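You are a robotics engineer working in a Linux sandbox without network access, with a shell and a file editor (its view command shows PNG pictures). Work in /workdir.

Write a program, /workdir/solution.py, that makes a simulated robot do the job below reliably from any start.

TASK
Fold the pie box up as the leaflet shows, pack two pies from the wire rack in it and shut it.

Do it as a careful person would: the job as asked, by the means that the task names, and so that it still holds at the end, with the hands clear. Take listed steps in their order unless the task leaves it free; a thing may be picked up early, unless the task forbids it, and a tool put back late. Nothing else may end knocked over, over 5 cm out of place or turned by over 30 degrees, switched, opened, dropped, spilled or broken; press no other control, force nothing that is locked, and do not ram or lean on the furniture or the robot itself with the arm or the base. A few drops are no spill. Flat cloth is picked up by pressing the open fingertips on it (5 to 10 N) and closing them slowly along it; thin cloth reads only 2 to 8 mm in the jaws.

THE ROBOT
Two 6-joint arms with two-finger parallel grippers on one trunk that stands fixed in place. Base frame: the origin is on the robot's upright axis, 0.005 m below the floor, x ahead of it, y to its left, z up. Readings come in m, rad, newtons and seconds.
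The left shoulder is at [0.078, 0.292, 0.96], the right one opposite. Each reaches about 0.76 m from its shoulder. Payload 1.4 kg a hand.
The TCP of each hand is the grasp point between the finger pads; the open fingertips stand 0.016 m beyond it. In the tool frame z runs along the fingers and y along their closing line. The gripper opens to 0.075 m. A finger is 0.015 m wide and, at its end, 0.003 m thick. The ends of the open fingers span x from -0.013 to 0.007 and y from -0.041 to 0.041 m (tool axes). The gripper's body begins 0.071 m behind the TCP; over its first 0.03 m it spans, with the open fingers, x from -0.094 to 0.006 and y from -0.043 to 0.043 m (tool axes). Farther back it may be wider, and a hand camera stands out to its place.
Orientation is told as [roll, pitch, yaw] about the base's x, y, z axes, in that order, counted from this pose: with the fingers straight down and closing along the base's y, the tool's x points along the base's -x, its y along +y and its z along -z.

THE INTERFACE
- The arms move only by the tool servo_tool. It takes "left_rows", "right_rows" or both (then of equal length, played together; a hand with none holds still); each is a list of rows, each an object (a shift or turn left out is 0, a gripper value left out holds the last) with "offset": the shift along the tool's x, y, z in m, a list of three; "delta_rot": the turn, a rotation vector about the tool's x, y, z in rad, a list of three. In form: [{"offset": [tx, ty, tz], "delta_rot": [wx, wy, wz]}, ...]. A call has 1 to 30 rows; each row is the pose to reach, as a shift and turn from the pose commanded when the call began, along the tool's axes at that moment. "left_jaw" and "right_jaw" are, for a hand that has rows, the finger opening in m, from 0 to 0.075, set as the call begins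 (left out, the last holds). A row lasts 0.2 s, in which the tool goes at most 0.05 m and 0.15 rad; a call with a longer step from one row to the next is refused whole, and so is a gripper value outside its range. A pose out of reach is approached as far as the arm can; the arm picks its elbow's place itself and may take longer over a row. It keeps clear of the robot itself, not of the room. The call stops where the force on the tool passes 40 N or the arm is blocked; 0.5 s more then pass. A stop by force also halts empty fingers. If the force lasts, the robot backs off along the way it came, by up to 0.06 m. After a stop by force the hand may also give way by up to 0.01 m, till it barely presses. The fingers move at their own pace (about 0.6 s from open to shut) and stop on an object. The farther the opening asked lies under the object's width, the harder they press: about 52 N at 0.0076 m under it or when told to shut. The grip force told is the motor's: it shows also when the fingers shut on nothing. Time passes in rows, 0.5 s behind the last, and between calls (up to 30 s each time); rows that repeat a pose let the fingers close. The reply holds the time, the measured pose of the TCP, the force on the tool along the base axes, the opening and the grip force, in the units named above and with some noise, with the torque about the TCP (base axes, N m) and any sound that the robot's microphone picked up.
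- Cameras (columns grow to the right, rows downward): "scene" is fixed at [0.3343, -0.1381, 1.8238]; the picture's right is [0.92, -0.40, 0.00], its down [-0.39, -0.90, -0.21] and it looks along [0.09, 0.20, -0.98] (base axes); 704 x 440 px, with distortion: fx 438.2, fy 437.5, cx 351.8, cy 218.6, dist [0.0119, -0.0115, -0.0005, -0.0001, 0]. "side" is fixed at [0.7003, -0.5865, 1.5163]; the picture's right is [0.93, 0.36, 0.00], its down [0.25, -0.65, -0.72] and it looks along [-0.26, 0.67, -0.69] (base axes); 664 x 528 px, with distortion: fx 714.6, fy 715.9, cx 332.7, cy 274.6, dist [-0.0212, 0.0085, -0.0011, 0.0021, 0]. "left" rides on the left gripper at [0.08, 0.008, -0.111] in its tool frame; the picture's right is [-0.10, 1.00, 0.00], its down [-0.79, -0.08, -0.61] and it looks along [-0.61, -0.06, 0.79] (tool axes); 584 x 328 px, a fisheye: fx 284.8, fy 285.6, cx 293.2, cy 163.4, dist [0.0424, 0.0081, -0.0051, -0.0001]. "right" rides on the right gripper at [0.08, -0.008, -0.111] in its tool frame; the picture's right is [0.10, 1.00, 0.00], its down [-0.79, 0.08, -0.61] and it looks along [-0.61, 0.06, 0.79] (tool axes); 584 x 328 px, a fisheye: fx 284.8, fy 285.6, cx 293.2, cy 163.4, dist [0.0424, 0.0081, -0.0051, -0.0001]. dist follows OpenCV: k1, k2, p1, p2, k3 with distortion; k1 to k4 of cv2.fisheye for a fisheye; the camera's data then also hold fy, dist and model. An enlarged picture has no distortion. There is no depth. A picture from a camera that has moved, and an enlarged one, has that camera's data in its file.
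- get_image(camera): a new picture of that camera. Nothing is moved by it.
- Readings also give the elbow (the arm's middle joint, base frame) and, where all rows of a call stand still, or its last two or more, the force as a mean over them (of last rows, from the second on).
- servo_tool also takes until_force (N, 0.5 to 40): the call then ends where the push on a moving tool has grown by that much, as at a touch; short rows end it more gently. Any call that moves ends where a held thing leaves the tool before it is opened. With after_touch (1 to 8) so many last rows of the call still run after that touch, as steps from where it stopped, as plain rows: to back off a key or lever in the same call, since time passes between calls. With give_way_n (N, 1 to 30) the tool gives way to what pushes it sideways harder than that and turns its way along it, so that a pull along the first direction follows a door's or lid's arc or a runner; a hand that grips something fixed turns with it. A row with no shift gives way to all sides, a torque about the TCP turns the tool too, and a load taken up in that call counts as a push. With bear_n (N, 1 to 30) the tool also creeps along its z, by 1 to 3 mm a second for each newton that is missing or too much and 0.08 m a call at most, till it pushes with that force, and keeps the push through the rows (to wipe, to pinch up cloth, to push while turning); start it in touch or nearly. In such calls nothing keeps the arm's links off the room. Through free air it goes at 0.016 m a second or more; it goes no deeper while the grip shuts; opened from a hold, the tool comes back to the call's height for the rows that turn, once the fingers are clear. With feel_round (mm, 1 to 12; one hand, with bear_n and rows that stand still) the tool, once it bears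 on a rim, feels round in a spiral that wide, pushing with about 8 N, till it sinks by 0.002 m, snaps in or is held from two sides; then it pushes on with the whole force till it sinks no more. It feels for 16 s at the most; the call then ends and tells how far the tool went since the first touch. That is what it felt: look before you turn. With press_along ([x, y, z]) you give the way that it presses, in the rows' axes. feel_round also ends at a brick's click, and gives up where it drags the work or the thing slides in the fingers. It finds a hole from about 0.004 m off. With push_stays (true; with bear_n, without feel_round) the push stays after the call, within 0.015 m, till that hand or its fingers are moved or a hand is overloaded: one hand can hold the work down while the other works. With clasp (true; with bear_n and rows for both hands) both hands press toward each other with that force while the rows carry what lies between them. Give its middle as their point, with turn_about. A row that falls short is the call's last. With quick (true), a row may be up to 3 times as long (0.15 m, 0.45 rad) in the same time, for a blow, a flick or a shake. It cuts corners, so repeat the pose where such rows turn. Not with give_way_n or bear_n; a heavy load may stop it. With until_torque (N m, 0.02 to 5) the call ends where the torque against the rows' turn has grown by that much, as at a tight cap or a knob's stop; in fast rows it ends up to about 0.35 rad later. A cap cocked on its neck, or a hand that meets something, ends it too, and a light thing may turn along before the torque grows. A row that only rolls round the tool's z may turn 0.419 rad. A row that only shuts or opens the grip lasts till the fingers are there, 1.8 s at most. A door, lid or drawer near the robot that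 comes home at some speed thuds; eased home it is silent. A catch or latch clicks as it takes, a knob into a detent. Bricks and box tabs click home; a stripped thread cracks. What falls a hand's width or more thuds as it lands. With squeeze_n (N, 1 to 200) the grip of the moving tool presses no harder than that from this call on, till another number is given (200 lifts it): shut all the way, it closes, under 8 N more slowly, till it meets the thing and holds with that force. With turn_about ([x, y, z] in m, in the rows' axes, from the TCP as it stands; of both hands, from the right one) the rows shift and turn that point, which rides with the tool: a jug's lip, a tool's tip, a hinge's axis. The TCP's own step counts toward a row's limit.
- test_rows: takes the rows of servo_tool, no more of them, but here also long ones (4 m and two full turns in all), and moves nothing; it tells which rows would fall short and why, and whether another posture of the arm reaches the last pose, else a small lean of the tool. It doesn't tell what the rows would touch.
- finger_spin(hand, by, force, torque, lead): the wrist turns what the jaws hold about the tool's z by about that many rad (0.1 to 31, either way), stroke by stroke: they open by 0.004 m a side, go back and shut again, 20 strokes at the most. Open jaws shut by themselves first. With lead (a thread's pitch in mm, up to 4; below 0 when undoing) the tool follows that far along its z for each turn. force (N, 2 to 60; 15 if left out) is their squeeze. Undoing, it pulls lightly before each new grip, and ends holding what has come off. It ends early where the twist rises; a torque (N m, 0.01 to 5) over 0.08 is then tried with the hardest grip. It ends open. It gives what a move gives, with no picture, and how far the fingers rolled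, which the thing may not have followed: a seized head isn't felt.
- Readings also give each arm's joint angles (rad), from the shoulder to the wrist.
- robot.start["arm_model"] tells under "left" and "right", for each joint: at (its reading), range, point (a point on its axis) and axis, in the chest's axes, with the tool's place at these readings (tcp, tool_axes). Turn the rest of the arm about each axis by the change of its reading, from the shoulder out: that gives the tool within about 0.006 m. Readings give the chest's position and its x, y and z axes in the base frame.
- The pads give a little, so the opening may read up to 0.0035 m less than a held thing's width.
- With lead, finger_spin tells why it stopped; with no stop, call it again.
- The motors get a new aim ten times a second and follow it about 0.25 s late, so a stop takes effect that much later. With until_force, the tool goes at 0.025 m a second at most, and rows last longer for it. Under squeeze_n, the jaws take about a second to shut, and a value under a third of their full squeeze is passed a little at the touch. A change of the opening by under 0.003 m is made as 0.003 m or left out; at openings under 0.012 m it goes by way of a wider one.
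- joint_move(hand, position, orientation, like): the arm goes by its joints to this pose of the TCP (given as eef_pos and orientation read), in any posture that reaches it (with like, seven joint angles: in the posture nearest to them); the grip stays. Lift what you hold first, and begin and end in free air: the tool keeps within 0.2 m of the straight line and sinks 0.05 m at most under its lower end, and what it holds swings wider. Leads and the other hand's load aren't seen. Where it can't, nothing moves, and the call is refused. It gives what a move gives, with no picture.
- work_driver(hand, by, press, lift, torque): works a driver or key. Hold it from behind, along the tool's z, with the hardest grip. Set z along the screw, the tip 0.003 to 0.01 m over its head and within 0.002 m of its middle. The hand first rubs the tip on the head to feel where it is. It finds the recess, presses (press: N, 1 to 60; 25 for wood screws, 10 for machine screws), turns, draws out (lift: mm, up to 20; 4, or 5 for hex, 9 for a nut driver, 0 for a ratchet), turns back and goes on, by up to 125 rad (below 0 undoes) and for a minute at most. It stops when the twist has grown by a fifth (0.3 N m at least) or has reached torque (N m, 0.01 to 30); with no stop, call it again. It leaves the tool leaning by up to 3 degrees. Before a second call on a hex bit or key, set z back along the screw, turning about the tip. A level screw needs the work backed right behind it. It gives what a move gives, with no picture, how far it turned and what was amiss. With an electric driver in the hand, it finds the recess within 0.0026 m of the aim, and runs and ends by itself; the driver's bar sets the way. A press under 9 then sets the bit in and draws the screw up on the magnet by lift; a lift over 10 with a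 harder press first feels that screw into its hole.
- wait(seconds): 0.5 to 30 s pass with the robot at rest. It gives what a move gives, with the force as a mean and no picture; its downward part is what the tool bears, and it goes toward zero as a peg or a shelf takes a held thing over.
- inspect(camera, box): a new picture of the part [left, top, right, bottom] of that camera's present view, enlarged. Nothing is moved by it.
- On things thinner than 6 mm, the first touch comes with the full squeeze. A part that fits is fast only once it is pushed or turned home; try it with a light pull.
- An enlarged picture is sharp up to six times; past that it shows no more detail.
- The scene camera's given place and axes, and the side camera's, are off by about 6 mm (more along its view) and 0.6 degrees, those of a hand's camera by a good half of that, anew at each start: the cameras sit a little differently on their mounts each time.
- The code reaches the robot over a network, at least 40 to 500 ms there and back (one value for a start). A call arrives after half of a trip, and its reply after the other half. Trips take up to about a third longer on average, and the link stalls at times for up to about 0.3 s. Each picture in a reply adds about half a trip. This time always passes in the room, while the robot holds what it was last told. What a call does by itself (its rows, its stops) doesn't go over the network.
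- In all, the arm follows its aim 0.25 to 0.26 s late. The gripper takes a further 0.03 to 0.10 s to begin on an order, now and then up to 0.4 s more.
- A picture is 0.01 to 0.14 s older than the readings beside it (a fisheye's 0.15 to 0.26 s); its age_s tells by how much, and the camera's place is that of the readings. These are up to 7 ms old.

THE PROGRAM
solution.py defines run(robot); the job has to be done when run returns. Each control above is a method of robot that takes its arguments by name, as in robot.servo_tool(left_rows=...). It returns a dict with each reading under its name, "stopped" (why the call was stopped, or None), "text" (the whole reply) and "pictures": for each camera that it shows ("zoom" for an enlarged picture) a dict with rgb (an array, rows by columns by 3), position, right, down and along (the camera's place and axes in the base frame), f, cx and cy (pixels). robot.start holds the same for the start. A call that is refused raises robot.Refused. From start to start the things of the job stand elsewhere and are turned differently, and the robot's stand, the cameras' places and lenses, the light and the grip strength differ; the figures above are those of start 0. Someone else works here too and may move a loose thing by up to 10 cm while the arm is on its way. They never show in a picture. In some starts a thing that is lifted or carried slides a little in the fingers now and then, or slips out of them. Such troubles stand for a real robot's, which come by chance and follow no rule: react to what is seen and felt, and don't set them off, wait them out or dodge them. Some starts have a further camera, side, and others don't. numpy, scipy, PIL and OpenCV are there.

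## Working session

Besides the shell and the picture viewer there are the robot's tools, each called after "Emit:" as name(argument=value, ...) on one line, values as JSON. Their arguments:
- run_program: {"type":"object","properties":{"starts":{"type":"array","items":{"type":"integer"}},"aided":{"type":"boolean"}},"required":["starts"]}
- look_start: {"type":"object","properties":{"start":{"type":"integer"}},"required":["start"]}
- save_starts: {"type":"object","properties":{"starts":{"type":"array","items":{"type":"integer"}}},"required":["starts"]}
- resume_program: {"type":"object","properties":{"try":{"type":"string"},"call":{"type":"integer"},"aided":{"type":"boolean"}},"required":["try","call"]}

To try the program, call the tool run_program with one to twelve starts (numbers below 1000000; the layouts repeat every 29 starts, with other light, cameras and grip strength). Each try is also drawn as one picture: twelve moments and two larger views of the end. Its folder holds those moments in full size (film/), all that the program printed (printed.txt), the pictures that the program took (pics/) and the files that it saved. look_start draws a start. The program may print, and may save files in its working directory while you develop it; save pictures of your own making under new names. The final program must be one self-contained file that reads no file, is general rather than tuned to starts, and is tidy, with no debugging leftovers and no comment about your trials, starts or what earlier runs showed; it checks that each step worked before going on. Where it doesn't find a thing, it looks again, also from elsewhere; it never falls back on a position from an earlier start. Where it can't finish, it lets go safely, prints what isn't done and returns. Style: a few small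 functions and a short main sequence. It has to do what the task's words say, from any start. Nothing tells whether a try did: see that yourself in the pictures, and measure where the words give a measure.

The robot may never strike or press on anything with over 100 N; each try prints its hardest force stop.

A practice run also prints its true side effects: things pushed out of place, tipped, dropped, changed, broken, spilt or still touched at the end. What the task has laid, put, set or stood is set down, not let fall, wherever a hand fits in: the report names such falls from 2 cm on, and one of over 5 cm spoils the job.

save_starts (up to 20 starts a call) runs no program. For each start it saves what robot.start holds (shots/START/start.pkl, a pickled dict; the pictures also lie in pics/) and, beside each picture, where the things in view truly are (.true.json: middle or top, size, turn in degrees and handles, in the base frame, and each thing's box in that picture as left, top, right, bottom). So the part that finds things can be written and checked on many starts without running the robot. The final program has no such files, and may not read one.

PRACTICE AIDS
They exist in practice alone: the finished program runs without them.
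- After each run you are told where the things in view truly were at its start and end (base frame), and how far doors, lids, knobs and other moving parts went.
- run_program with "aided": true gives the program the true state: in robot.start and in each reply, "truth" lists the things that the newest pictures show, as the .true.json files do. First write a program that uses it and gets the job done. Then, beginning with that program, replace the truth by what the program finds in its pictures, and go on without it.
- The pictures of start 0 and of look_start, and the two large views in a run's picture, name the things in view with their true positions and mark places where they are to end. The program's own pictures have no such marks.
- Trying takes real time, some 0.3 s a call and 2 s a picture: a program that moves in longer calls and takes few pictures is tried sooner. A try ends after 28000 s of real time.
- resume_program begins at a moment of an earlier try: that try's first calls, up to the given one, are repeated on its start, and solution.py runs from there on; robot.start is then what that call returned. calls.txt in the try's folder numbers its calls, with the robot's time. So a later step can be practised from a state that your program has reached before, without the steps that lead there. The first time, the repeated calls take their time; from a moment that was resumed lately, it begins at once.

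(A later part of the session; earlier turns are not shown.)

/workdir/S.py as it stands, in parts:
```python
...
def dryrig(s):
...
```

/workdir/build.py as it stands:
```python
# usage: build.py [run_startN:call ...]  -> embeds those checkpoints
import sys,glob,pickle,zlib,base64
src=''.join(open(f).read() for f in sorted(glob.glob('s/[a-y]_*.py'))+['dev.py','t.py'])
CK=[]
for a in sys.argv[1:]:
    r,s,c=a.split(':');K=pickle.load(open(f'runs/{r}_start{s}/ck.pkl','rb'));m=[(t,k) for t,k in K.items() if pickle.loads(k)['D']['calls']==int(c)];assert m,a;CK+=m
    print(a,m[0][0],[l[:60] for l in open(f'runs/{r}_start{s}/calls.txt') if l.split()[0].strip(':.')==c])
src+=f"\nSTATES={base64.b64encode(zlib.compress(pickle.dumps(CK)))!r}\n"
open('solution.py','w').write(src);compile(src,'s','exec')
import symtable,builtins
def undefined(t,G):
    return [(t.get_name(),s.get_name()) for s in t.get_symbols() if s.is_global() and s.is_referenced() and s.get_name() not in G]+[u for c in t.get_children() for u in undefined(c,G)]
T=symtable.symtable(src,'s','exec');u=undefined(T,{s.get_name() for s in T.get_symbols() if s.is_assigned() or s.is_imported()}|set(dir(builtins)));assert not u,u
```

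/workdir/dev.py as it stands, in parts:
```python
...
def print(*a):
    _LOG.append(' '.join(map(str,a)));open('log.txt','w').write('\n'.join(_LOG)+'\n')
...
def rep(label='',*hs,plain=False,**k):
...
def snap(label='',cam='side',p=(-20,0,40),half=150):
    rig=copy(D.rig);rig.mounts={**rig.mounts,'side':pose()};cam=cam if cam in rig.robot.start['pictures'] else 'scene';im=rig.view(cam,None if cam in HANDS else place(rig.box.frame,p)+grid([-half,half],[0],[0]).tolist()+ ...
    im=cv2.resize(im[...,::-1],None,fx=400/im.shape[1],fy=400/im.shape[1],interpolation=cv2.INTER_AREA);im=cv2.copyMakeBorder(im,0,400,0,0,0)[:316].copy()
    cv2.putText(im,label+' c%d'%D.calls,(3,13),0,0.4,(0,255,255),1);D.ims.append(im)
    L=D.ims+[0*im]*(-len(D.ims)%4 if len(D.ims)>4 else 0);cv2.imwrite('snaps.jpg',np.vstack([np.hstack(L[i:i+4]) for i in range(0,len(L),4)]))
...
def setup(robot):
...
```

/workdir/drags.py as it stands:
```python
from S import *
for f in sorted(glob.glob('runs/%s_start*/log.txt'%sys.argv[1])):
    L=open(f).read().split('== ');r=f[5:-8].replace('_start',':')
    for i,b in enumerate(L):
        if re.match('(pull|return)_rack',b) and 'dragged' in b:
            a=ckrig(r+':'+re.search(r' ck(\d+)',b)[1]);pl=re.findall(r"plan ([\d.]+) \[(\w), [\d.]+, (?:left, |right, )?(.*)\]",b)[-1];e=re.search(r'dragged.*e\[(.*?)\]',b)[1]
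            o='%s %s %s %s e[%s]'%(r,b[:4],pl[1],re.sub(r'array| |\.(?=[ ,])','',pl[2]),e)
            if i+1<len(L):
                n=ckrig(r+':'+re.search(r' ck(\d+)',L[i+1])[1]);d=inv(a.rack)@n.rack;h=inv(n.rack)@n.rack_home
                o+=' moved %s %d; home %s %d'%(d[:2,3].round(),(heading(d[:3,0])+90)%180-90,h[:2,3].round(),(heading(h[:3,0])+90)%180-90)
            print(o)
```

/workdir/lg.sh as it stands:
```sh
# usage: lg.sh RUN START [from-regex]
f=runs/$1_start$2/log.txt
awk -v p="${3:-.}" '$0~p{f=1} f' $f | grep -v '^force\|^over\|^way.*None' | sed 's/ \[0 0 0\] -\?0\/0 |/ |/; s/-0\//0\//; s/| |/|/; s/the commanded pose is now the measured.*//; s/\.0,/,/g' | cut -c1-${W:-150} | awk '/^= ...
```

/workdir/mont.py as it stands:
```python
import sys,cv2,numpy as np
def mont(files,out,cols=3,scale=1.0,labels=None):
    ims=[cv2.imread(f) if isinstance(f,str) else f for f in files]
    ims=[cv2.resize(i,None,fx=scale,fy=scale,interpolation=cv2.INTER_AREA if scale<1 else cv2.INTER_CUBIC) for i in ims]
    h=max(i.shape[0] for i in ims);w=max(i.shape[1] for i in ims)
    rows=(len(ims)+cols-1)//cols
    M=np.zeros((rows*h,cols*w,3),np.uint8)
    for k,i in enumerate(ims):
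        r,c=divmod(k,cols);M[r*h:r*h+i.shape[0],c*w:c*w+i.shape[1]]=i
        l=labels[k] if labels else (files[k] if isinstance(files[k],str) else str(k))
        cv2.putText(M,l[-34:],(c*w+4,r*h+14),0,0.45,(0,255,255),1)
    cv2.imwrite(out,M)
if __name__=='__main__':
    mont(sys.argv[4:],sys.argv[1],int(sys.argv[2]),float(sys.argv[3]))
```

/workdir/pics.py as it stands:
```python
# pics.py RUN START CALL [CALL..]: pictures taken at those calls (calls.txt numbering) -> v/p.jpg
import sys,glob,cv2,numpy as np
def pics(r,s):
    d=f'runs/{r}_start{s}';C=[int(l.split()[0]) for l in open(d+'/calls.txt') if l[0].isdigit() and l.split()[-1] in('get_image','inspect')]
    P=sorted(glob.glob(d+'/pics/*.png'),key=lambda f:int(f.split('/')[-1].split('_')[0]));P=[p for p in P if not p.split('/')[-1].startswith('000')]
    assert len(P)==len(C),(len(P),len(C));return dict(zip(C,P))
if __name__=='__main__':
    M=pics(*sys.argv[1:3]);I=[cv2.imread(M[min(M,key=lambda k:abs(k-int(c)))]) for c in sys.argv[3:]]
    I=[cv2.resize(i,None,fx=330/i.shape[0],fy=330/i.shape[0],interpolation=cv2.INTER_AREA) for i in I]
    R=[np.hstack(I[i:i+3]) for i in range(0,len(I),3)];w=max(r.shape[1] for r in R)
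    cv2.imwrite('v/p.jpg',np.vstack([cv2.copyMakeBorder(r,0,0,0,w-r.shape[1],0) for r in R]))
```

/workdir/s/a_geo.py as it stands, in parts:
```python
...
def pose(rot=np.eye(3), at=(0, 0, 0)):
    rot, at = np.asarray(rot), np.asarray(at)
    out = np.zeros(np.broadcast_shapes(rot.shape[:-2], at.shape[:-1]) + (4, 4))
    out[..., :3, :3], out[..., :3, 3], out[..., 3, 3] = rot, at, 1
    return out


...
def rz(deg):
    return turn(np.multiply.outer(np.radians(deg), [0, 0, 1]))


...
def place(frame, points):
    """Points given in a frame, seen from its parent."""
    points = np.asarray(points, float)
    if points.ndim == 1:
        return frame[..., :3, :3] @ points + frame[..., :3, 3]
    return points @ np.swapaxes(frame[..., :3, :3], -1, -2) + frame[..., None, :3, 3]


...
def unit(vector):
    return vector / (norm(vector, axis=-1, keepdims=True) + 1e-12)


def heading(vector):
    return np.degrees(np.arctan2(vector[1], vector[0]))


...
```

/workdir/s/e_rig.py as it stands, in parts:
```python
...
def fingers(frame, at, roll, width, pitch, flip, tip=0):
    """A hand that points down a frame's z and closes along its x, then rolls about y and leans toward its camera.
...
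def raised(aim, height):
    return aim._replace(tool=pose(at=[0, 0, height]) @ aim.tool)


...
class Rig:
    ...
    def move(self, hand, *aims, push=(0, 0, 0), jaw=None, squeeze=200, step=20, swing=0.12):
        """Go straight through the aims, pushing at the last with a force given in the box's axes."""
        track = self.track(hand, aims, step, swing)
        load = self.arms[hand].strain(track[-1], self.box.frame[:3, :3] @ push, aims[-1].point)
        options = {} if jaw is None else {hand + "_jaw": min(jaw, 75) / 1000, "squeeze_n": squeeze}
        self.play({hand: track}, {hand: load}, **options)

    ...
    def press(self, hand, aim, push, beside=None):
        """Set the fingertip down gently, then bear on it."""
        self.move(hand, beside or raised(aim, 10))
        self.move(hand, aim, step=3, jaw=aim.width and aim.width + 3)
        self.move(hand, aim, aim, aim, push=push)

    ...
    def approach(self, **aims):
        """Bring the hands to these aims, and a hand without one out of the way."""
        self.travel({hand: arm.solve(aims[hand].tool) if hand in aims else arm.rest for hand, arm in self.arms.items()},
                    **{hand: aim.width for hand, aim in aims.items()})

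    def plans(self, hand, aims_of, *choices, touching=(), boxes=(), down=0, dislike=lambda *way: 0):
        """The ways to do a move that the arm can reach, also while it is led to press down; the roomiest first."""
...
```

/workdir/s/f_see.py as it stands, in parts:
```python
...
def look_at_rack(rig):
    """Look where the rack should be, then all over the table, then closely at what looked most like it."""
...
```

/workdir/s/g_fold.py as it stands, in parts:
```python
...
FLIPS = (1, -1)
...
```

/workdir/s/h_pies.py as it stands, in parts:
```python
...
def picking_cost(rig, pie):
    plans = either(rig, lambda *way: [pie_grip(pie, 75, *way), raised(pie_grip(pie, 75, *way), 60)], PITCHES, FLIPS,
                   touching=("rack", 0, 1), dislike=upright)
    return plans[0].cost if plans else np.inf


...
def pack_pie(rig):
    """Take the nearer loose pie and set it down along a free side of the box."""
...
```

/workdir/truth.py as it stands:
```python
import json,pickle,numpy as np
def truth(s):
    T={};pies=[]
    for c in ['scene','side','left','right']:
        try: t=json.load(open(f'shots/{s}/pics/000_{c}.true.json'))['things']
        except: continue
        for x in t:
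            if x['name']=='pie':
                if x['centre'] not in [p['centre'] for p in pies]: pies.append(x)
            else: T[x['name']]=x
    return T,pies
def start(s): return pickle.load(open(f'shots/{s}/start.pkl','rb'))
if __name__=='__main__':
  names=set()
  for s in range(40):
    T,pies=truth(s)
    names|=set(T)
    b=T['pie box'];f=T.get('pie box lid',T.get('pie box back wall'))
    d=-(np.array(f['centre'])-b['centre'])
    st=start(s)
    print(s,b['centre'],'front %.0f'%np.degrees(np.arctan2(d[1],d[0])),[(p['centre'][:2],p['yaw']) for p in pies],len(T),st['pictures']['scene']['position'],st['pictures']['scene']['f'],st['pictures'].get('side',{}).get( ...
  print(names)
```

View /workdir/v/p.jpg

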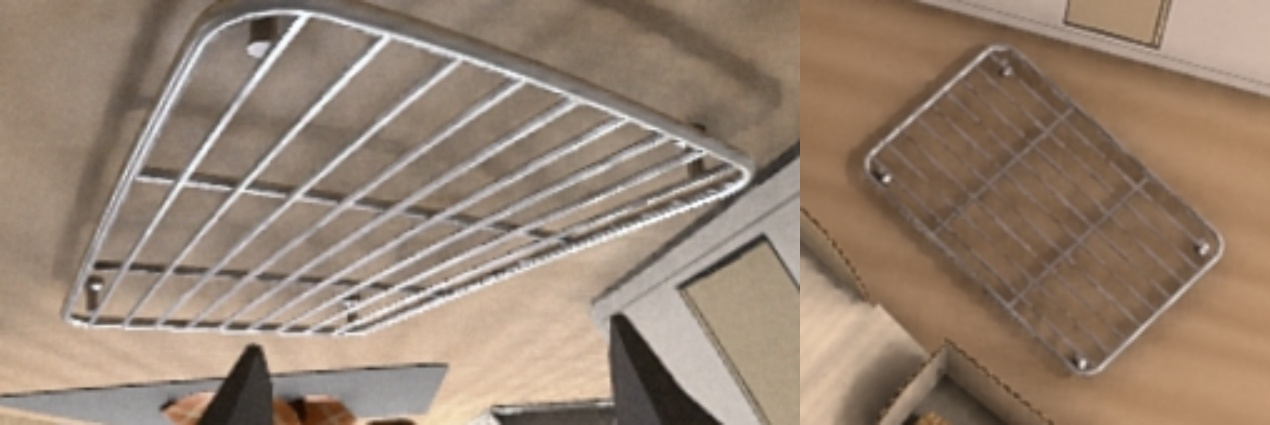

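```bash
cd /workdir && sed -i 's/\\\]",b)\[-1\];e=/\\]",b);pl=pl[-1] if pl else "???";e=/' drags.py && python3 drags.py '07[589]' | uniq -w 48
```

```text
075:16 pull l [45,50,2.5],72,0,50 e[3 -12 -13] moved [-0. -0.] 0; home [0. 0.] 0
075:16 pull l [45,50,2.5],72,0,50 e[2 -12 -13] moved [ 0. -1.] 0; home [0. 1.] 0
075:16 pull l [45,50,2.5],72,0,50 e[4 -14 -13] moved [-0. -0.] 0; home [0. 2.] 0
075:18 pull ? ? e[-1 -3 0] moved [-94.  65.] 0; home [ 94. -65.] 0
075:18 retu ? ? e[0 7 1] moved [ 83. -51.] 0; home [ 10. -15.] 0
075:7 pull r [-45,25,2.5],72,-36,20 e[-3 -5 0] moved [-26. 184.] 0; home [  25. -184.] 0
075:7 retu ? ? e[4 -2 0] moved [  22. -166.] 0; home [  3. -18.] 0
078:16 pull l [12,40,2.5],0,90,-44,0 e[-1 -15 -18] moved [-3. -1.] -5; home [3. 1.] 5
078:16 pull l [0,40,2.5],0,90,-44,0 e[-1 -5 -5] moved [  1. 153.] 0; home [   2. -152.] 5
078:16 retu l [0,20,2.5],0,90,-44,0 e[-3 2 -3] moved [   4. -136.] 4; home [ -4. -16.] 0
078:17 pull ? ? e[2 8 10] moved [-0. -0.] 0; home [0. 0.] 0
078:17 pull ? ? e[2 -6 -1] moved [-39.   0.] 0; home [39.  0.] 0
078:2 pull l [45,0,2.5],72,-18,0,46 e[-7 -5 -5] moved [152.  55.] -2; home [-149.  -61.] 2
078:2 pull ? ? e[6 1 7] moved [0. 0.] 0; home [-150.  -60.] 1
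078:2 pull ? ? e[1 0 3] moved [ 0. -1.] 0; home [-150.  -60.] 2
078:2 pull ? ? e[2 0 5] moved [0. 0.] 0; home [-151.  -59.] 1
078:2 pull ? ? e[-6 2 -3] moved [ 20. -10.] 0; home [-171.  -48.] 1
078:2 pull l leftside,-20,0,-1 e[5 -7 -3] moved [-51.  43.] 0; home [-120.  -92.] 1
078:2 pull ? ? e[5 -3 -2]
078:25 pull r [-45,0,2.5],72,0,0,40 e[0 -14 -1] moved [ 0. -1.] -1; home [-0.  1.] 1
078:25 pull r [-45,0,2.5],72,0,0,40 e[2 -11 -7] moved [-24.  68.] 0; home [ 23. -67.] 1
078:25 retu ? ? e[10 6 -3] moved [ 11. -50.] 0; home [ 12. -17.] 0
078:27 pull l leftside,-20,0,-1 e[-5 -11 -5] moved [-36.  77.] 0; home [ 36. -77.] 0
078:27 retu ? ? e[2 4 -2] moved [ 29. -65.] 0; home [  7. -13.] 0
079:13 pull r [-84,42,2.5],0,-75,18,0 e[2 -5 -1] moved [-135.  118.] -2; home [ 139. -113.] 2
079:13 retu ? ? e[3 7 -3] moved [ 129. -102.] 5; home [  9. -12.] -3
079:16 pull l [84,42,2.5],0,90,-50,0 e[1 -14 -16] moved [-0.  0.] 0; home [ 0. -0.] 0
079:16 pull l [84,42,2.5],0,90,-50,0 e[1 -14 -17] moved [-0.  0.] 0; home [ 0. -0.] 0
079:16 pull l [84,42,2.5],0,90,-50,0 e[0 -14 -17] moved [1. 0.] 0; home [-1. -0.] 0
079:16 pull l [84,42,2.5],0,90,-50,0 e[1 -14 -16] moved [1. 1.] 0; home [-1. -1.] 0
079:17 pull r [-84,0,2.5],0,75,-35,0 e[2 -3 -2] moved [-53.   5.] 0; home [53. -4.] 0
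079:17 retu ? ? e[2 7 -1] moved [39. -3.] 0; home [14. -2.] 0
079:2 pull l [84,21,2.5],0,90,-35,0 e[-6 0 -3] moved [196.  46.] 0; home [-196.  -44.] 0
079:2 retu l [44,0,2.5],72,-30,0,47 e[-3 -19 -17] moved [1. 0.] 0; home [-198.  -43.] -1
079:2 retu l [44,0,2.5],72,-30,0,47 e[-4 -18 -17] moved [1. 0.] 0; home [-199.  -43.] -1
079:2 retu l [44,0,2.5],72,-30,0,47 e[-5 -19 -17] moved [1. 1.] 0; home [-200.  -41.] -1
079:2 retu l [44,0,2.5],72,-30,0,47 e[-7 -19 -17] moved [1. 0.] 0; home [-202.  -40.] -2
079:2 retu l [44,0,2.5],72,-30,0,47 e[-8 -19 -17] moved [2. 1.] 0; home [-204.  -38.] -3
079:2 retu l [44,0,2.5],72,-30,0,47 e[-10 -20 -17]
079:21 pull r [0,0,2.5],0,45,0,30 e[-2 -7 -1] moved [-58. -58.] -8; home [48. 66.] 8
079:21 retu ? ? e[-6 5 0] moved [17. 39.] 1; home [32. 26.] 7
079:21 retu ? ? e[-5 6 1] moved [3. 9.] 0; home [29. 17.] 8
079:26 pull r [0,0,2.5],0,60,0,30 e[-3 -14 -2] moved [-37.  34.] 0; home [ 37. -34.] 0
079:27 pull l [0,42,2.5],0,90,-35,0 e[-2 -9 -5] moved [-45.  90.] 0; home [ 45. -91.] 0
079:27 retu ? ? e[1 3 -3] moved [ 37. -76.] 0; home [  8. -14.] 0
079:28 pull r [-84,0,2.5],0,-90,35,0 e[-1 -5 -2] moved [-42.  -1.] 0; home [42.  0.] 0
079:28 retu ? ? e[1 1 0] moved [23. -0.] 0; home [20.  1.] 0
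079:5 pull r [-84,0,2.5],72,-15,0,47 e[14 -7 -14] moved [-0. -0.] 0; home [0. 0.] 0
079:5 pull r [-84,0,2.5],72,-15,0,47 e[16 -8 -16] moved [ 0. -0.] 0; home [0. 1.] 0
079:5 pull r [-84,0,2.5],72,-15,0,47 e[15 -7 -15] moved [-0. -0.] 0; home [1. 1.] 0
079:5 pull r [-84,0,2.5],72,-15,0,47 e[14 -8 -15] moved [-1.  2.] 0; home [ 1. -2.] 0
```

```bash
cd /workdir && for n in 5 16 26; do echo "#### $n"; W=90 bash lg.sh 079 $n "fold_flap" | cut -c1-520 | head -9; done
```

```text
#### 5

== fold_flap () ck997 plan 1.40 [l, 0.64, 104, 20, 0, 0, 1, 45, r, 0.31, 0, -35, 90, -18, 30]; ready c1005 [2 0 0] 0/0 |e[-2 3 2] w70 P[1 0 -2]; turned c1009 [2 0 0] 0/0 |BW26 FL105 |e[3 0 0] w2 P[-1 0 -1]; look 0.58 err(-3 0 0 LID-1>4) c1019 [2 0 0] 0/0 |FL59; rack 0.71; pie 0.91; pie 0.77; 
== pull_rack () ck1028 way 1.1 [385 150 -85]; plan 0.00 [l, 0, left side, -20, 0, -1]; led c1035 [-86 -10 4] -24/3 |e[3 -2 2] w2 P[0 1 -3]; look 0.49 err(-2 0 0 LW92>86) c1043 [6 -2 0] 0/0 |BW28; plan 1.83 [r, 1.83, right, array[-84. ,   0. ,   2.5], 72, -15, 0, 47]; dragged c1052 [2 0 0] 0/0 |e[14 -7 -14] w75 P[-4 -5 -6]; look 0.49 err(-2 0 0) c1060 [2 0 0] 0/0 |; rack 0.70; pie 0.90; pie 0.76; 
== pull_rack () ck1069 plan 1.92 [r, 1.92, right, array[-84. ,   0. ,   2.5], 72, -15, 0, 47]; dragged c1078 [2 0 0] 0/0 |e[16 -8 -16] w74 P[-4 -6 -5]; look 0.49 err(-2 0 0) c1086 [2 0 0] 0/0 |; rack 0.71; pie 0.90; pie 0.76; 
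== pull_rack () ck1095 plan 1.93 [r, 1.93, right, array[-84. ,   0. ,   2.5], 72, -15, 0, 47]; dragged c1104 [2 0 0] 0/0 |e[15 -7 -15] w75 P[-4 -6 -5]; look 0.50 err(-2 -1 0) c1112 [2 0 0] 0/0 |; rack 0.70; pie 0.90; pie 0.76; 
== pull_rack () ck1121 plan 1.92 [r, 1.92, right, array[-84. ,   0. ,   2.5], 72, -15, 0, 47]; dragged c1130 [2 0 0] 0/0 |e[14 -8 -15] w74 P[-4 -5 -6]; look 0.50 err(-2 0 0) c1138 [2 1 0] 0/0 |; rack 0.71; pie 0.91; pie 0.76; 
== pack_pie () ck1147 TROUBLE out of reach c1147 [2 0 0] 0/0 |e[0 0 1] w0 P[0 0 -1] |e[-1 0 2] w0 P[0 0 -1]; look 0.50 err(-2 -1 0) c1156 [2 0 0] 0/0 |; rack 0.71; pie 0.90; pie 0.77; 
== pack_pie () ck1165 TROUBLE out of reach c1165 [2 0 0] 0/0 |e[2 0 0] w0 P[0 0 0] |e[1 0 -1] w0 P[0 0 1]; look 0.50 err(-2 0 0) c1174 [2 1 0] 0/0 |; rack 0.71; pie 0.91; pie 0.77; 
== pack_pie () ck1183 TROUBLE out of reach c1183 [2 0 0] 0/0 |e[0 0 -1] w0 P[0 0 1] |e[1 1 1] w0 P[0 0 -1]; look 0.50 err(-2 0 0) c1192 [2 0 0] 0/0 |; rack 0.71; pie 0.90; pie 0.76; 
#### 16

== fold_flap () ck881 plan 1.37 [l, 0.9, 104, 20, 0, 0, 1, 45, r, 0.3, 0, -35, 90, -18, 30]; ready c890 [1 0 0] 0/0 |e[-2 1 0] w70 P[1 0 -1]; turned c894 [1 0 0] 0/0 |LID2 FL100 |e[0 1 2] w2 P[-1 0 -1]; look 0.50 err(-1 1 0 LID0>-5) c904 [1 -1 0] 0/0 |FL54; rack 0.70; pie 1.00; pie 1.00; 
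== pull_rack () ck913 plan 3.20 [l, 3.2, left, array[84. , 42. ,  2.5], 0, 90, -50, 0]; dragged c924 [1 0 0] 0/0 |e[1 -14 -16] w0 P[-6 -1 -7]; look 0.50 err(-1 1 0) c932 [1 -1 0] 0/0 |; rack 0.73; pie 1.00; pie 1.00; 
== pull_rack () ck941 plan 3.27 [l, 3.27, left, array[84. , 42. ,  2.5], 0, 90, -50, 0]; dragged c952 [2 -1 0] 0/0 |e[1 -14 -17] w0 P[-7 -1 -7]; look 0.51 err(-1 1 0) c960 [1 -1 0] 0/0 |; rack 0.74; pie 1.00; pie 1.00; 
== pull_rack () ck969 plan 3.19 [l, 3.19, left, array[84. , 42. ,  2.5], 0, 90, -50, 0]; dragged c980 [2 -1 0] 0/0 |e[0 -14 -17] w0 P[-6 -1 -7]; look 0.50 err(-1 0 0) c988 [1 -1 0] 0/0 |; rack 0.73; pie 1.00; pie 1.00; 
== pull_rack () ck997 plan 3.19 [l, 3.19, left, array[84. , 42. ,  2.5], 0, 90, -50, 0]; dragged c1008 [1 0 0] 0/0 |e[1 -14 -16] w0 P[-6 -1 -7]; look 0.51 err(-1 1 0) c1016 [1 -1 0] 0/0 |; rack 0.73; pie 1.00; pie 1.00; 
== pack_pie () ck1025 TROUBLE out of reach c1025 [1 0 0] 0/0 |e[1 1 0] w0 P[0 0 0] |e[1 1 2] w0 P[0 0 -2]; look 0.51 err(-1 1 0) c1034 [1 -1 0] 0/0 |; rack 0.70; pie 1.00; pie 1.00; 
== pack_pie () ck1043 TROUBLE out of reach c1043 [1 0 0] 0/0 |e[1 1 -1] w0 P[0 0 0] |e[1 1 -1] w0 P[0 0 0]; look 0.51 err(-1 1 0) c1052 [1 -1 0] 0/0 |; rack 0.70; pie 1.00; pie 1.00; 
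== pack_pie () ck1061 TROUBLE out of reach c1061 [1 0 0] 0/0 |e[1 1 0] w0 P[0 0 0] |e[1 1 -1] w0 P[0 0 0]; look 0.51 err(-1 1 0) c1070 [1 -1 0] 0/0 |; rack 0.71; pie 1.00; pie 1.00; 
#### 26

== fold_flap () ck1037 plan 2.09 [l, 1.64, 104, 20, 0, 0, 1, 45, r, 0.2, 0, -35, -45, 18, 15]; ready c1045 [2 0 0] 0/0 |e[-1 2 -1] w70 P[0 0 0]; turned c1049 [1 0 0] 0/0 |BW21 LID2 FL101 |e[0 1 1] w2 P[0 0 -1]; look 0.45 err(-2 0 0 BW22>27 LID-0>-6) c1059 [1 0 0] 0/0 |LID-0 FL55; rack 0.83; pie 1.00; pie 1.00; 
== pull_rack () ck1068 way 0.6 [385 110 -85]; plan 0.00 [r, 0, left side, 0, 15, 1]; led c1075 [-61 -12 4] -18/2 |e[3 0 3] w2 P[0 1 -1]; look 0.44 err(-2 -1 0) c1083 [4 1 0] 0/0 |BW23; plan 2.00 [r, 2, right, array[0. , 0. , 2.5], 0, 60, 0, 30]; dragged c1093 [2 1 0] 0/0 |e[-3 -14 -2] w0 P[-2 -2 -11]; look 0.43 err(-2 -1 0) c1101 [2 1 0] 0/0 |; rack 0.79; pie 1.00; pie 1.00; 
== pack_pie () ck1110 plan 1.12 [r, 1.12, 90, 30, -1]; hover 0.79 0.03 2 -0; pie 4.7 c1120 [2 1 0] 0/0 |e[0 2 1] w42 P[0 0 0]; set c1124 [2 1 0] 0/0 |e[2 3 1] w42 P[0 0 0]; look 0.41 err(-1 -1 0) c1132 [2 2 0] 1/0 |; rack 0.78; pie 1.00; pie 0.81; 
== pack_pie () ck1141 way 1.0 [ 360  110 -121]; plan 0.01 [l, 0.01, right side, 0, 15, 1]; led c1148 [-2 -20 4] -36/3 |e[1 5 1] w2 P[0 0 0]; look 0.55 err(-1 -2 0) c1156 [-2 6 0] 0/0 |; plan 0.95 [l, 0.95, -90, 40, 1]; hover 0.53 -0.01 2 -44; TROUBLE the pie has been moved c1161 [1 2 0] 0/0 |e[1 0 6] w75 P[0 1 -1] |e[-1 1 -1] w0 P[; look 0.54 err(-1 -2 0) c1170 [1 2 0] 0/0 |; rack 0.78; pie 1.00; pie 0.88; 
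== pack_pie () ck1179 plan 0.95 [l, 0.95, -90, 40, 1]; hover 0.52 -0.14 5 -41; TROUBLE the pie has been moved c1185 [1 2 0] 0/0 |e[-2 2 3] w75 P[0 0 -1] |e[0 0 1] w0 P[0; look 0.55 err(-1 -2 0) c1194 [1 2 0] 0/0 |; rack 0.78; pie 1.00; pie 0.87; 
== pack_pie () ck1203 plan 0.95 [l, 0.95, -90, 40, 1]; hover 0.53 -0.00 3 -44; TROUBLE the pie has been moved c1209 [1 2 0] 0/0 |e[0 2 5] w75 P[0 1 -1] |e[0 1 2] w0 P[0 ; look 0.54 err(-1 -2 0) c1218 [1 2 0] 0/0 |; rack 0.78; pie 1.00; pie 0.92; 
== pack_pie () ck1227 plan 0.95 [l, 0.95, -90, 40, 1]; hover 0.53 -0.12 5 -43; TROUBLE the pie has been moved c1233 [1 2 0] 0/0 |e[-2 0 4] w75 P[0 0 -1] |e[-1 1 3] w0 P[; look 0.54 err(-1 -2 0) c1242 [1 2 0] 0/0 |; rack 0.78; pie 1.00; pie 0.91; 
== pack_pie () ck1251 plan 0.95 [l, 0.95, -90, 40, 1]; hover 0.52 -0.14 6 -41; TROUBLE the pie has been moved c1257 [1 2 0] 0/0 |e[-3 3 6] w75 P[0 2 -1] |e[-1 0 -1] w0 P; look 0.54 err(-1 -2 0) c1266 [1 2 0] 0/0 |; rack 0.78; pie 1.00; pie 0.86; 
```

```bash
cd /workdir && cat > x.py <<'E'
from S import *
for s in range(29):
    r=dryrig(s);o=[]
    for h,a in r.arms.items():
        f=place(inv(r.rack),a.foot)[:2];n=np.clip(f,[-84,-50],[84,50])
        o.append('%s d%3.0f ang%3.0f near%3.0f'%(h[0],norm(f),np.degrees(np.arctan2(abs(f[1]),abs(f[0]))),norm(f-n)))
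    print(s,r.rack[:3,3].round(),*o,['%.1f'%picking_cost(r,p) for p in r.pies])
E
python3 x.py
```

```text
0 [562. -88. 747.] l d634 ang 37 near537 r d544 ang 82 near489 ['0.3', '0.1']
1 [ 427. -158.  735.] l d587 ang 55 near499 r d394 ang 18 near299 ['0.0', '0.0']
2 [729. 116. 736.] l d694 ang 52 near604 r d787 ang 81 near729 ['inf', 'inf']
3 [ 472. -109.  748.] l d581 ang 25 near484 r d454 ang 45 near360 ['0.0', '0.0']
4 [ 414. -119.  737.] l d549 ang 26 near452 r d398 ang 51 near308 ['0.0', '0.0']
5 [ 658. -120.  737.] l d731 ang 42 near635 r d625 ang 10 near534 ['inf', 'inf']
6 [ 631. -236.  737.] l d783 ang 62 near701 r d575 ang 12 near483 ['0.7', 'inf']
7 [ 639. -162.  733.] l d741 ang 82 near684 r d595 ang 30 near497 ['0.3', 'inf']
8 [ 541. -444.  735.] l d886 ang 24 near789 r d502 ang 64 near424 ['0.0', '0.1']
9 [ 463. -158.  733.] l d610 ang 16 near516 r d427 ang 52 near338 ['0.0', '0.0']
10 [ 510. -153.  749.] l d639 ang 10 near549 r d474 ang 73 near406 ['0.0', '0.0']
11 [ 443. -182.  734.] l d616 ang 39 near520 r d401 ang 30 near303 ['0.0', '0.0']
12 [ 424. -138.  737.] l d570 ang 90 near520 r d399 ang 16 near305 ['0.0', '0.0']
13 [ 663. -121.  739.] l d735 ang 84 near681 r d629 ang 32 near531 ['inf', 'inf']
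14 [ 470. -119.  740.] l d586 ang 50 near495 r d448 ang 20 near353 ['0.0', '0.0']
15 [ 523. -124.  746.] l d628 ang 31 near531 r d495 ang 32 near397 ['0.0', '0.1']
16 [733.  36. 740.] l d723 ang 83 near667 r d752 ang 49 near660 ['inf', 'inf']
17 [ 530. -168.  742.] l d663 ang 48 near570 r d489 ang 12 near397 ['0.2', '0.0']
18 [ 596. -222.  740.] l d748 ang 47 near655 r d542 ang  5 near456 ['inf', '0.0']
19 [452. -96. 744.] l d556 ang 18 near461 r d442 ang 89 near391 ['0.0', '0.0']
20 [ 380. -110.  738.] l d520 ang 29 near422 r d372 ang 69 near301 ['0.0', '0.0']
21 [ 631. -266.  736.] l d804 ang 12 near712 r d572 ang 36 near475 ['inf', '0.2']
22 [ 352. -119.  744.] l d511 ang 20 near415 r d343 ang 67 near270 ['0.0', '0.0']
23 [ 464. -155.  744.] l d608 ang  0 near524 r d429 ang 68 near356 ['0.0', '0.0']
24 [656.  -4. 750.] l d669 ang 32 near572 r d665 ang 22 near569 ['inf', 'inf']
25 [670.   0. 732.] l d679 ang 68 near605 r d680 ang 16 near586 ['inf', 'inf']
26 [568. -66. 744.] l d626 ang 57 near540 r d559 ang  4 near474 ['inf', '0.1']
27 [700. 228. 734.] l d644 ang 70 near572 r d829 ang 24 near732 ['inf', '0.6']
28 [ 521. -142.  746.] l d638 ang 66 near561 r d487 ang  3 near403 ['0.0', 'inf']
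```

```bash
cd /workdir && cat > t.py <<'E'
def main(robot):
    rig=setup(robot)
    for _ in range(2):
        with suppress(Trouble): list(pack_pie(rig))
    rig.pies=[];h='right';arm=rig.arms[h]
    def where():
        look_at_rack(rig);return rig.rack
    where()
    for y in (0,3,6,9):
        ps=rig.plans(h,lambda f:[fingers(rig.rack@pose(rz(90),[10,y,2.5]),(0,0,0),0,0,0,f)],FLIPS,touching=('rack',),down=10)
        if not ps: print('no plan');break
        a=ps[0].aims[0]
        if y==0: rig.approach(right=raised(a,25))
        rig.press(h,a,(0,0,-8));rep('probe %d'%y,h);rig.move(h,a,a,raised(a,15))
    sign=-1
    for roll,pitch,w,N in [(35,0,0,10),(40,0,0,10),(45,0,0,10),(50,0,0,10),(50,0,0,20),(50,0,0,20),(0,35,0,10),(0,40,0,10),(0,45,0,10),(0,45,0,20),(32,32,0,10),(32,32,0,10),(45,15,0,10),(45,15,0,10)]:
        spot=place(rig.rack,[10,0,2.5]);out=unit((spot-arm.foot)*[1,1,0]);way=sign*out;sign=-sign
        def aims(spin,s):
            a=fingers(pose(rz(heading(out)+90+spin),spot),(0,0,0),roll*s,0,pitch,1,1)
            return [a,a._replace(tool=pose(at=30*way)@a.tool)]
        ps=rig.plans(h,aims,range(-90,91,15),(1,-1),touching=('rack',),down=N,dislike=lambda *k:-aims(*k)[0].tool[:3,2]@out)
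        if not ps: print('no plan',roll,pitch);continue
        first,last=ps[0].aims;push=(0.45*N*way-[0,0,N])@rig.box.frame[:3,:3];old=rig.rack
        rig.approach(right=raised(first,25));rig.press(h,first,(0,0,-N));rep('press',h);rig.move(h,first,first,push=push);rep('push',h)
        rig.move(h,last,last,push=push,step=8);rep('drag',h);snap('%d %d'%(roll,pitch),p=place(inv(rig.box.frame),spot),half=110)
        rig.move(h,last,last,last);rig.move(h,raised(last,25))
        print('RES',roll,pitch,N,ps[0].way,'out' if way@out>0 else 'in',inv(old)[:3,:3]@way,'moved %.0f'%((where()-old)[:3,3]@way))
E
python3 build.py
```

```text
(no output)
```

Emit:
run_program(starts=[10,14], aided=true)

```text
start 10: the program ran to its end; ended at 515 s after 281 calls; force stops 0; side effects: none; picture: runs/080_start10/film.png
truly, at the start (base frame, m): pie box middle [0.39, 0.142, 0.739], turned 23.0 degrees; pie middle [0.485, -0.117, 0.765], turned 130.0 degrees; pie box inside top [0.389, 0.144, 0.74], turned 23.0 degrees; pie middle [0.536, -0.189, 0.766], turned 123.0 degrees; pie box back wall middle [0.354, 0.23, 0.739], turned to -0.0 degrees (shut 90.0, open 0.0); pie box left side middle [0.291, 0.101, 0.739], turned to 0.0 degrees (shut 90.0, open 0.0); pie box left back ear middle [0.255, 0.188, 0.739], turned to 0.0 degrees (shut 90.0, open 0.0); pie box right side middle [0.489, 0.184, 0.739], turned to -0.0 degrees (shut 90.0, open 0.0); pie box right back ear middle [0.453, 0.27, 0.739], turned to 0.0 degrees (shut 90.0, open 0.0); pie box front wall middle [0.427, 0.055, 0.739], turned to -0.0 degrees (shut 90.0, open 0.0); pie box lid middle [0.319, 0.312, 0.739], turned to -0.0 degrees (shut 90.0, open 0.0); pie box left front ear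 middle [0.328, 0.013, 0.739], turned to -0.0 degrees (shut 90.0, open 0.0); pie box left lid wing middle [0.229, 0.278, 0.739], turned to 0.0 degrees (shut 90.0, open 0.0); pie box wall top middle [0.438, 0.028, 0.739], turned to -0.0 degrees (shut 90.0, open 0.0); pie box right lid wing middle [0.407, 0.352, 0.739], turned to 0.0 degrees (shut 90.0, open 0.0); pie box right front ear middle [0.525, 0.096, 0.739], turned to -0.0 degrees (shut 90.0, open 0.0)
truly, at the end (base frame, m): pie box middle [0.39, 0.142, 0.739], turned 23.0 degrees; pie middle [0.419, 0.154, 0.754], turned -157.0 degrees; pie box inside top [0.389, 0.144, 0.74], turned 23.0 degrees; pie middle [0.36, 0.129, 0.754], turned -157.0 degrees; pie box lid flap middle [0.286, 0.391, 0.739], turned to 0.0 degrees (shut 90.0, open 0.0); pie box lid middle [0.319, 0.312, 0.739], turned to -0.0 degrees (shut 90.0, open 0.0); pie box left lid wing middle [0.229, 0.278, 0.739], turned to 0.0 degrees (shut 90.0, open 0.0); pie box right lid wing middle [0.407, 0.352, 0.739], turned to 0.0 degrees (shut 90.0, open 0.0); teal t-shirt middle [-0.093, 0.605, 0.761], its own corners (two of the hem, then the upper outer ends) [[-0.141, 0.528, 0.739], [-0.05, 0.537, 0.752], [0.009, 0.583, 0.748], [-0.189, 0.652, 0.738]], the middle of its top edge [0.006, 0.658, 0.751], 24% lying open; pie box back wall middle [0.354, 0.23, 0.739], turned to 0.0 degrees (shut 90.0, open 0.0); pie box left back ear middle [0.255, 0.188, 0.739], turned to 0.0 degrees (shut 90.0, open 0.0); box leaflet middle [0.574, 0.39, 0.87], turned -40.0 degrees; pie box right back ear middle [0.453, 0.271, 0.739], turned to 0.0 degrees (shut 90.0, open 0.0); wire rack middle [0.499, -0.161, 0.745], turned 35.0 degrees
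truly, parts that move: pie box back wall turns from 90 (shut) to 0 (open) degrees: -0 at the start, -0 to -0 on the way, 0 at the end; pie box left side turns from 90 (shut) to 0 (open) degrees: 0 at the start, 0 to 0 on the way, 0 at the end; pie box left back ear turns from 90 (shut) to 0 (open) degrees: 0 at the start, 0 to 0 on the way, 0 at the end; pie box right side turns from 90 (shut) to 0 (open) degrees: -0 at the start, -0 to -0 on the way, 0 at the end; pie box right back ear turns from 90 (shut) to 0 (open) degrees: 0 at the start, 0 to 0 on the way, 0 at the end; pie box front wall turns from 90 (shut) to 0 (open) degrees: -0 at the start, -0 to -0 on the way, 0 at the end; pie box lid turns from 90 (shut) to 0 (open) degrees: -0 at the start, -0 to -0 on the way, -0 at the end; pie box left front ear turns from 90 (shut) to 0 (open) degrees: -0 at the start, -0 to -0 on the way, 0 at the end

start 14: the program ran to its end; ended at 558 s after 265 calls; force stops 0; side effects: none; picture: runs/080_start14/film.png
truly, at the start (base frame, m): pie box middle [0.513, 0.131, 0.73], turned 11.0 degrees; pie middle [0.514, -0.116, 0.756], turned 8.0 degrees; pie box inside top [0.513, 0.132, 0.731], turned 11.0 degrees; pie middle [0.426, -0.122, 0.756], turned 1.0 degrees; pie box left side middle [0.408, 0.111, 0.73], turned to 0.0 degrees (shut 90.0, open 0.0); pie box left back ear middle [0.391, 0.204, 0.73], turned to 0.0 degrees (shut 90.0, open 0.0); pie box left front ear middle [0.426, 0.018, 0.73], turned to -0.0 degrees (shut 90.0, open 0.0); wire rack middle [0.47, -0.119, 0.735], turned -86.0 degrees; pie box left lid wing middle [0.385, 0.297, 0.73], turned to 0.0 degrees (shut 90.0, open 0.0); pie box back wall middle [0.496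, 0.224, 0.73], turned to -0.0 degrees (shut 90.0, open 0.0); pie box front wall middle [0.531, 0.037, 0.73], turned to -0.0 degrees (shut 90.0, open 0.0); pie box wall top middle [0.536, 0.009, 0.73], turned to -0.0 degrees (shut 90.0, open 0.0); pie box lid middle [0.48, 0.312, 0.73], turned to -0.0 degrees (shut 90.0, open 0.0); pie box inner wall middle [0.541, -0.019, 0.73], turned to -0.0 degrees (shut 90.0, open 0.0); pie box right side middle [0.619, 0.15, 0.73], turned to -0.0 degrees (shut 90.0, open 0.0); pie box right back ear middle [0.601, 0.243, 0.73], turned to 0.0 degrees (shut 90.0, open 0.0)
truly, at the end (base frame, m): pie box middle [0.513, 0.131, 0.73], turned 11.0 degrees; pie middle [0.545, 0.143, 0.745], turned 12.0 degrees; pie box inside top [0.513, 0.132, 0.731], turned 11.0 degrees; pie middle [0.526, -0.117, 0.755], turned 14.0 degrees; pie box left lid wing middle [0.385, 0.297, 0.73], turned to 0.0 degrees (shut 90.0, open 0.0); pie box lid flap middle [0.464, 0.395, 0.73], turned to 0.0 degrees (shut 90.0, open 0.0); teal t-shirt middle [0.348, 0.823, 0.752], its own corners (two of the hem, then the upper outer ends) [[0.266, 0.783, 0.73], [0.349, 0.742, 0.743], [0.423, 0.75, 0.739], [0.29, 0.913, 0.729]], the middle of its top edge [0.46, 0.816, 0.742], 24% lying open; pie box lid middle [0.48, 0.312, 0.73], turned to 0.0 degrees (shut 90.0, open 0.0); napkin middle [0.616, -0.364, 0.75], its own corners [[0.571, -0.4, 0.731], [0.653, -0.447, 0.734], [0.688, -0.399, 0.732], [0.58, -0.241, 0.731]], 28% lying open; pie box left back ear middle [0.391, 0.204, 0.73], turned to -0.0 degrees (shut 90.0, open 0.0)
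truly, parts that move: pie box left side turns from 90 (shut) to 0 (open) degrees: 0 at the start, 0 to 0 on the way, -0 at the end; pie box left back ear turns from 90 (shut) to 0 (open) degrees: 0 at the start, 0 to 0 on the way, -0 at the end; pie box left front ear turns from 90 (shut) to 0 (open) degrees: -0 at the start, -0 to -0 on the way, -0 at the end; pie box left lid wing turns from 90 (shut) to 0 (open) degrees: 0 at the start, 0 to 0 on the way, 0 at the end; pie box back wall turns from 90 (shut) to 0 (open) degrees: -0 at the start, -0 to -0 on the way, -0 at the end; pie box front wall turns from 90 (shut) to 0 (open) degrees: -0 at the start, -0 to -0 on the way, 0 at the end; pie box wall top turns from 90 (shut) to 0 (open) degrees: -0 at the start, -0 to -0 on the way, 0 at the end; pie box lid turns from 90 (shut) to 0 (open) degrees: -0 at the start, -0 to -0 on the way, 0 at the end
```

```bash
cd /workdir && for n in 10 14; do grep -E "^(probe|press|push|drag|RES|no plan|EXC|hover|set|NOTE)" runs/080_start$n/log.txt | sed -E 's/ c[0-9]+ \[[^]]*\] [^|]*\| *\|/ /; s/ w0 P.*//' | tr '\n' ';' | sed 's/;press/\npress/g' | cut -c1-420; echo; done
```

```text
hover 0.55 -0.02 -1 -5;set e[1 0 0] w42 P[0 0 0];hover 0.71 0.04 -1 -1;set e[-1 0 2] w42 P[0 0 0];probe 0 e[1 0 2];probe 3 e[1 0 3];probe 6 e[-1 0 2];probe 9 e[-1 1 3]
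press e[0 0 1];push e[-1 -2 0];drag e[2 -4 -1];RES 35 0 10 (90, -1) in [0.3 1.  0. ] moved 29
press e[0 1 2];push e[1 4 4];drag e[4 5 5];RES 40 0 10 (-90, 1) out [-0.3 -1.   0. ] moved 36
press e[2 3 2];push e[1 0 0];drag e[-4 -3 0];RES 45 0 10 (-90, 1) in [0.3 1.  0. ] moved 20
press e[1 2 2];push e[2 5 5];drag e[6 7 5];RES 50 0 10 (-90, 1) out [-0.3 -1.   0. ] moved 3
press e[-1 -1 -3];NOTE c274 ['stopped in row 2 (right hand): the arm was blocked; the commanded pose is now the measured one'];EXC Trouble('stopped in row 2 (right hand): the arm was blocked; the commanded pose is now the measured one') [('run', 1827), ('main', 1854), ('move', 574), ('play', 558)];

hover 0.69 0.06 1 4;set e[-1 -1 0] w41 P[1 0 0];probe 0 e[1 -1 4];probe 3 e[1 0 5];probe 6 e[1 1 5];probe 9 e[2 0 5]
press e[0 0 1];push e[0 -2 0];drag e[-2 -4 -1];RES 35 0 10 (-90, 1) in [-0.9 -0.3  0. ] moved 27
press e[2 0 1];push e[1 5 3];drag e[4 6 3];RES 40 0 10 (-90, 1) out [0.9 0.3 0. ] moved 30
press e[1 0 0];push e[1 -3 -1];drag e[-2 -4 -2];RES 45 0 10 (-90, 1) in [-0.9 -0.3  0. ] moved 24
press e[1 0 0];push e[2 7 2];drag e[5 7 2];RES 50 0 10 (-90, 1) out [0.9 0.3 0. ] moved 1
press e[2 -5 -5];NOTE c258 ['stopped in row 2 (right hand): the arm was blocked; the commanded pose is now the measured one'];EXC Trouble('stopped in row 2 (right hand): the arm was blocked; the commanded pose is now the measured one') [('run', 1827), ('main', 1854), ('move', 574), ('play', 558)];
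```

View /workdir/runs/080_start10/snaps.jpg

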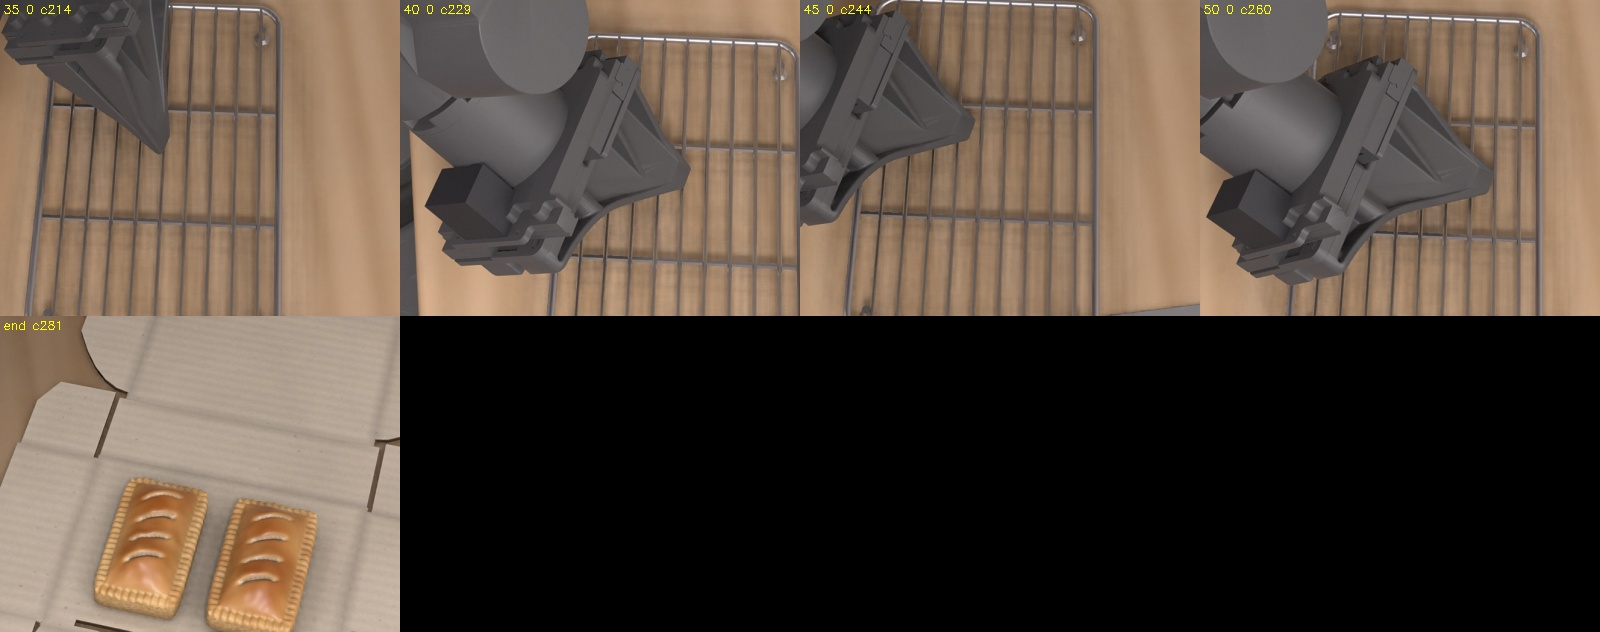

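```bash
cd /workdir
python3 pics.py 079 26 1115 1161 1160; grep -h "^hover" runs/07[589]*/log.txt | cut -c7- | tr '\n' ';'
```

```text
0.55 -0.01 -2 1;0.66 -0.00 -1 3;0.63 0.01 -0 -2;0.77 -0.01 -1 1;0.90 0.01 0 2;0.89 0.03 0 2;0.68 -0.01 0 -21;0.69 0.02 -2 -0;0.92 0.03 -0 -6;0.91 0.01 2 -2;0.53 -0.02 1 -4;0.57 0.02 -7 -3;0.75 -0.02 -1 4;0.75 -0.03 0 2;0.69 -0.01 2 2;0.69 -0.01 2 7;0.78 -0.03 2 -3;0.89 -0.02 -1 -2;0.96 -0.02 -2 -1;0.94 0.01 -3 1;0.59 0.01 2 2;0.94 0.03 -1 2;0.62 0.03 -1 3;0.95 -0.01 -2 -4;0.98 0.01 -1 1;0.71 0.01 1 -1;0.56 -0.01 2 -22;0.71 -0.01 -2 -1;0.56 -0.03 1 6;0.89 -0.00 -3 -2;0.76 0.01 -1 3;0.91 0.01 -1 -0;0.99 0.01 -2 3;0.95 -0.01 -1 2;0.84 0.02 -2 2;0.96 0.00 -2 1;0.88 0.00 -1 -2;0.60 -0.01 -1 4;0.69 0.03 -0 4;0.94 -0.02 0 -2;0.77 -0.01 2 -4;0.79 0.03 2 -0;0.53 -0.01 2 -44;0.52 -0.14 5 -41;0.53 -0.00 3 -44;0.53 -0.12 5 -43;0.52 -0.14 6 -41;0.54 -0.14 6 -42;0.70 0.03 2 -0;0.55 -0.02 0 -2;0.92 -0.01 -0 -1;0.95 -0.02 -1 -3;
```

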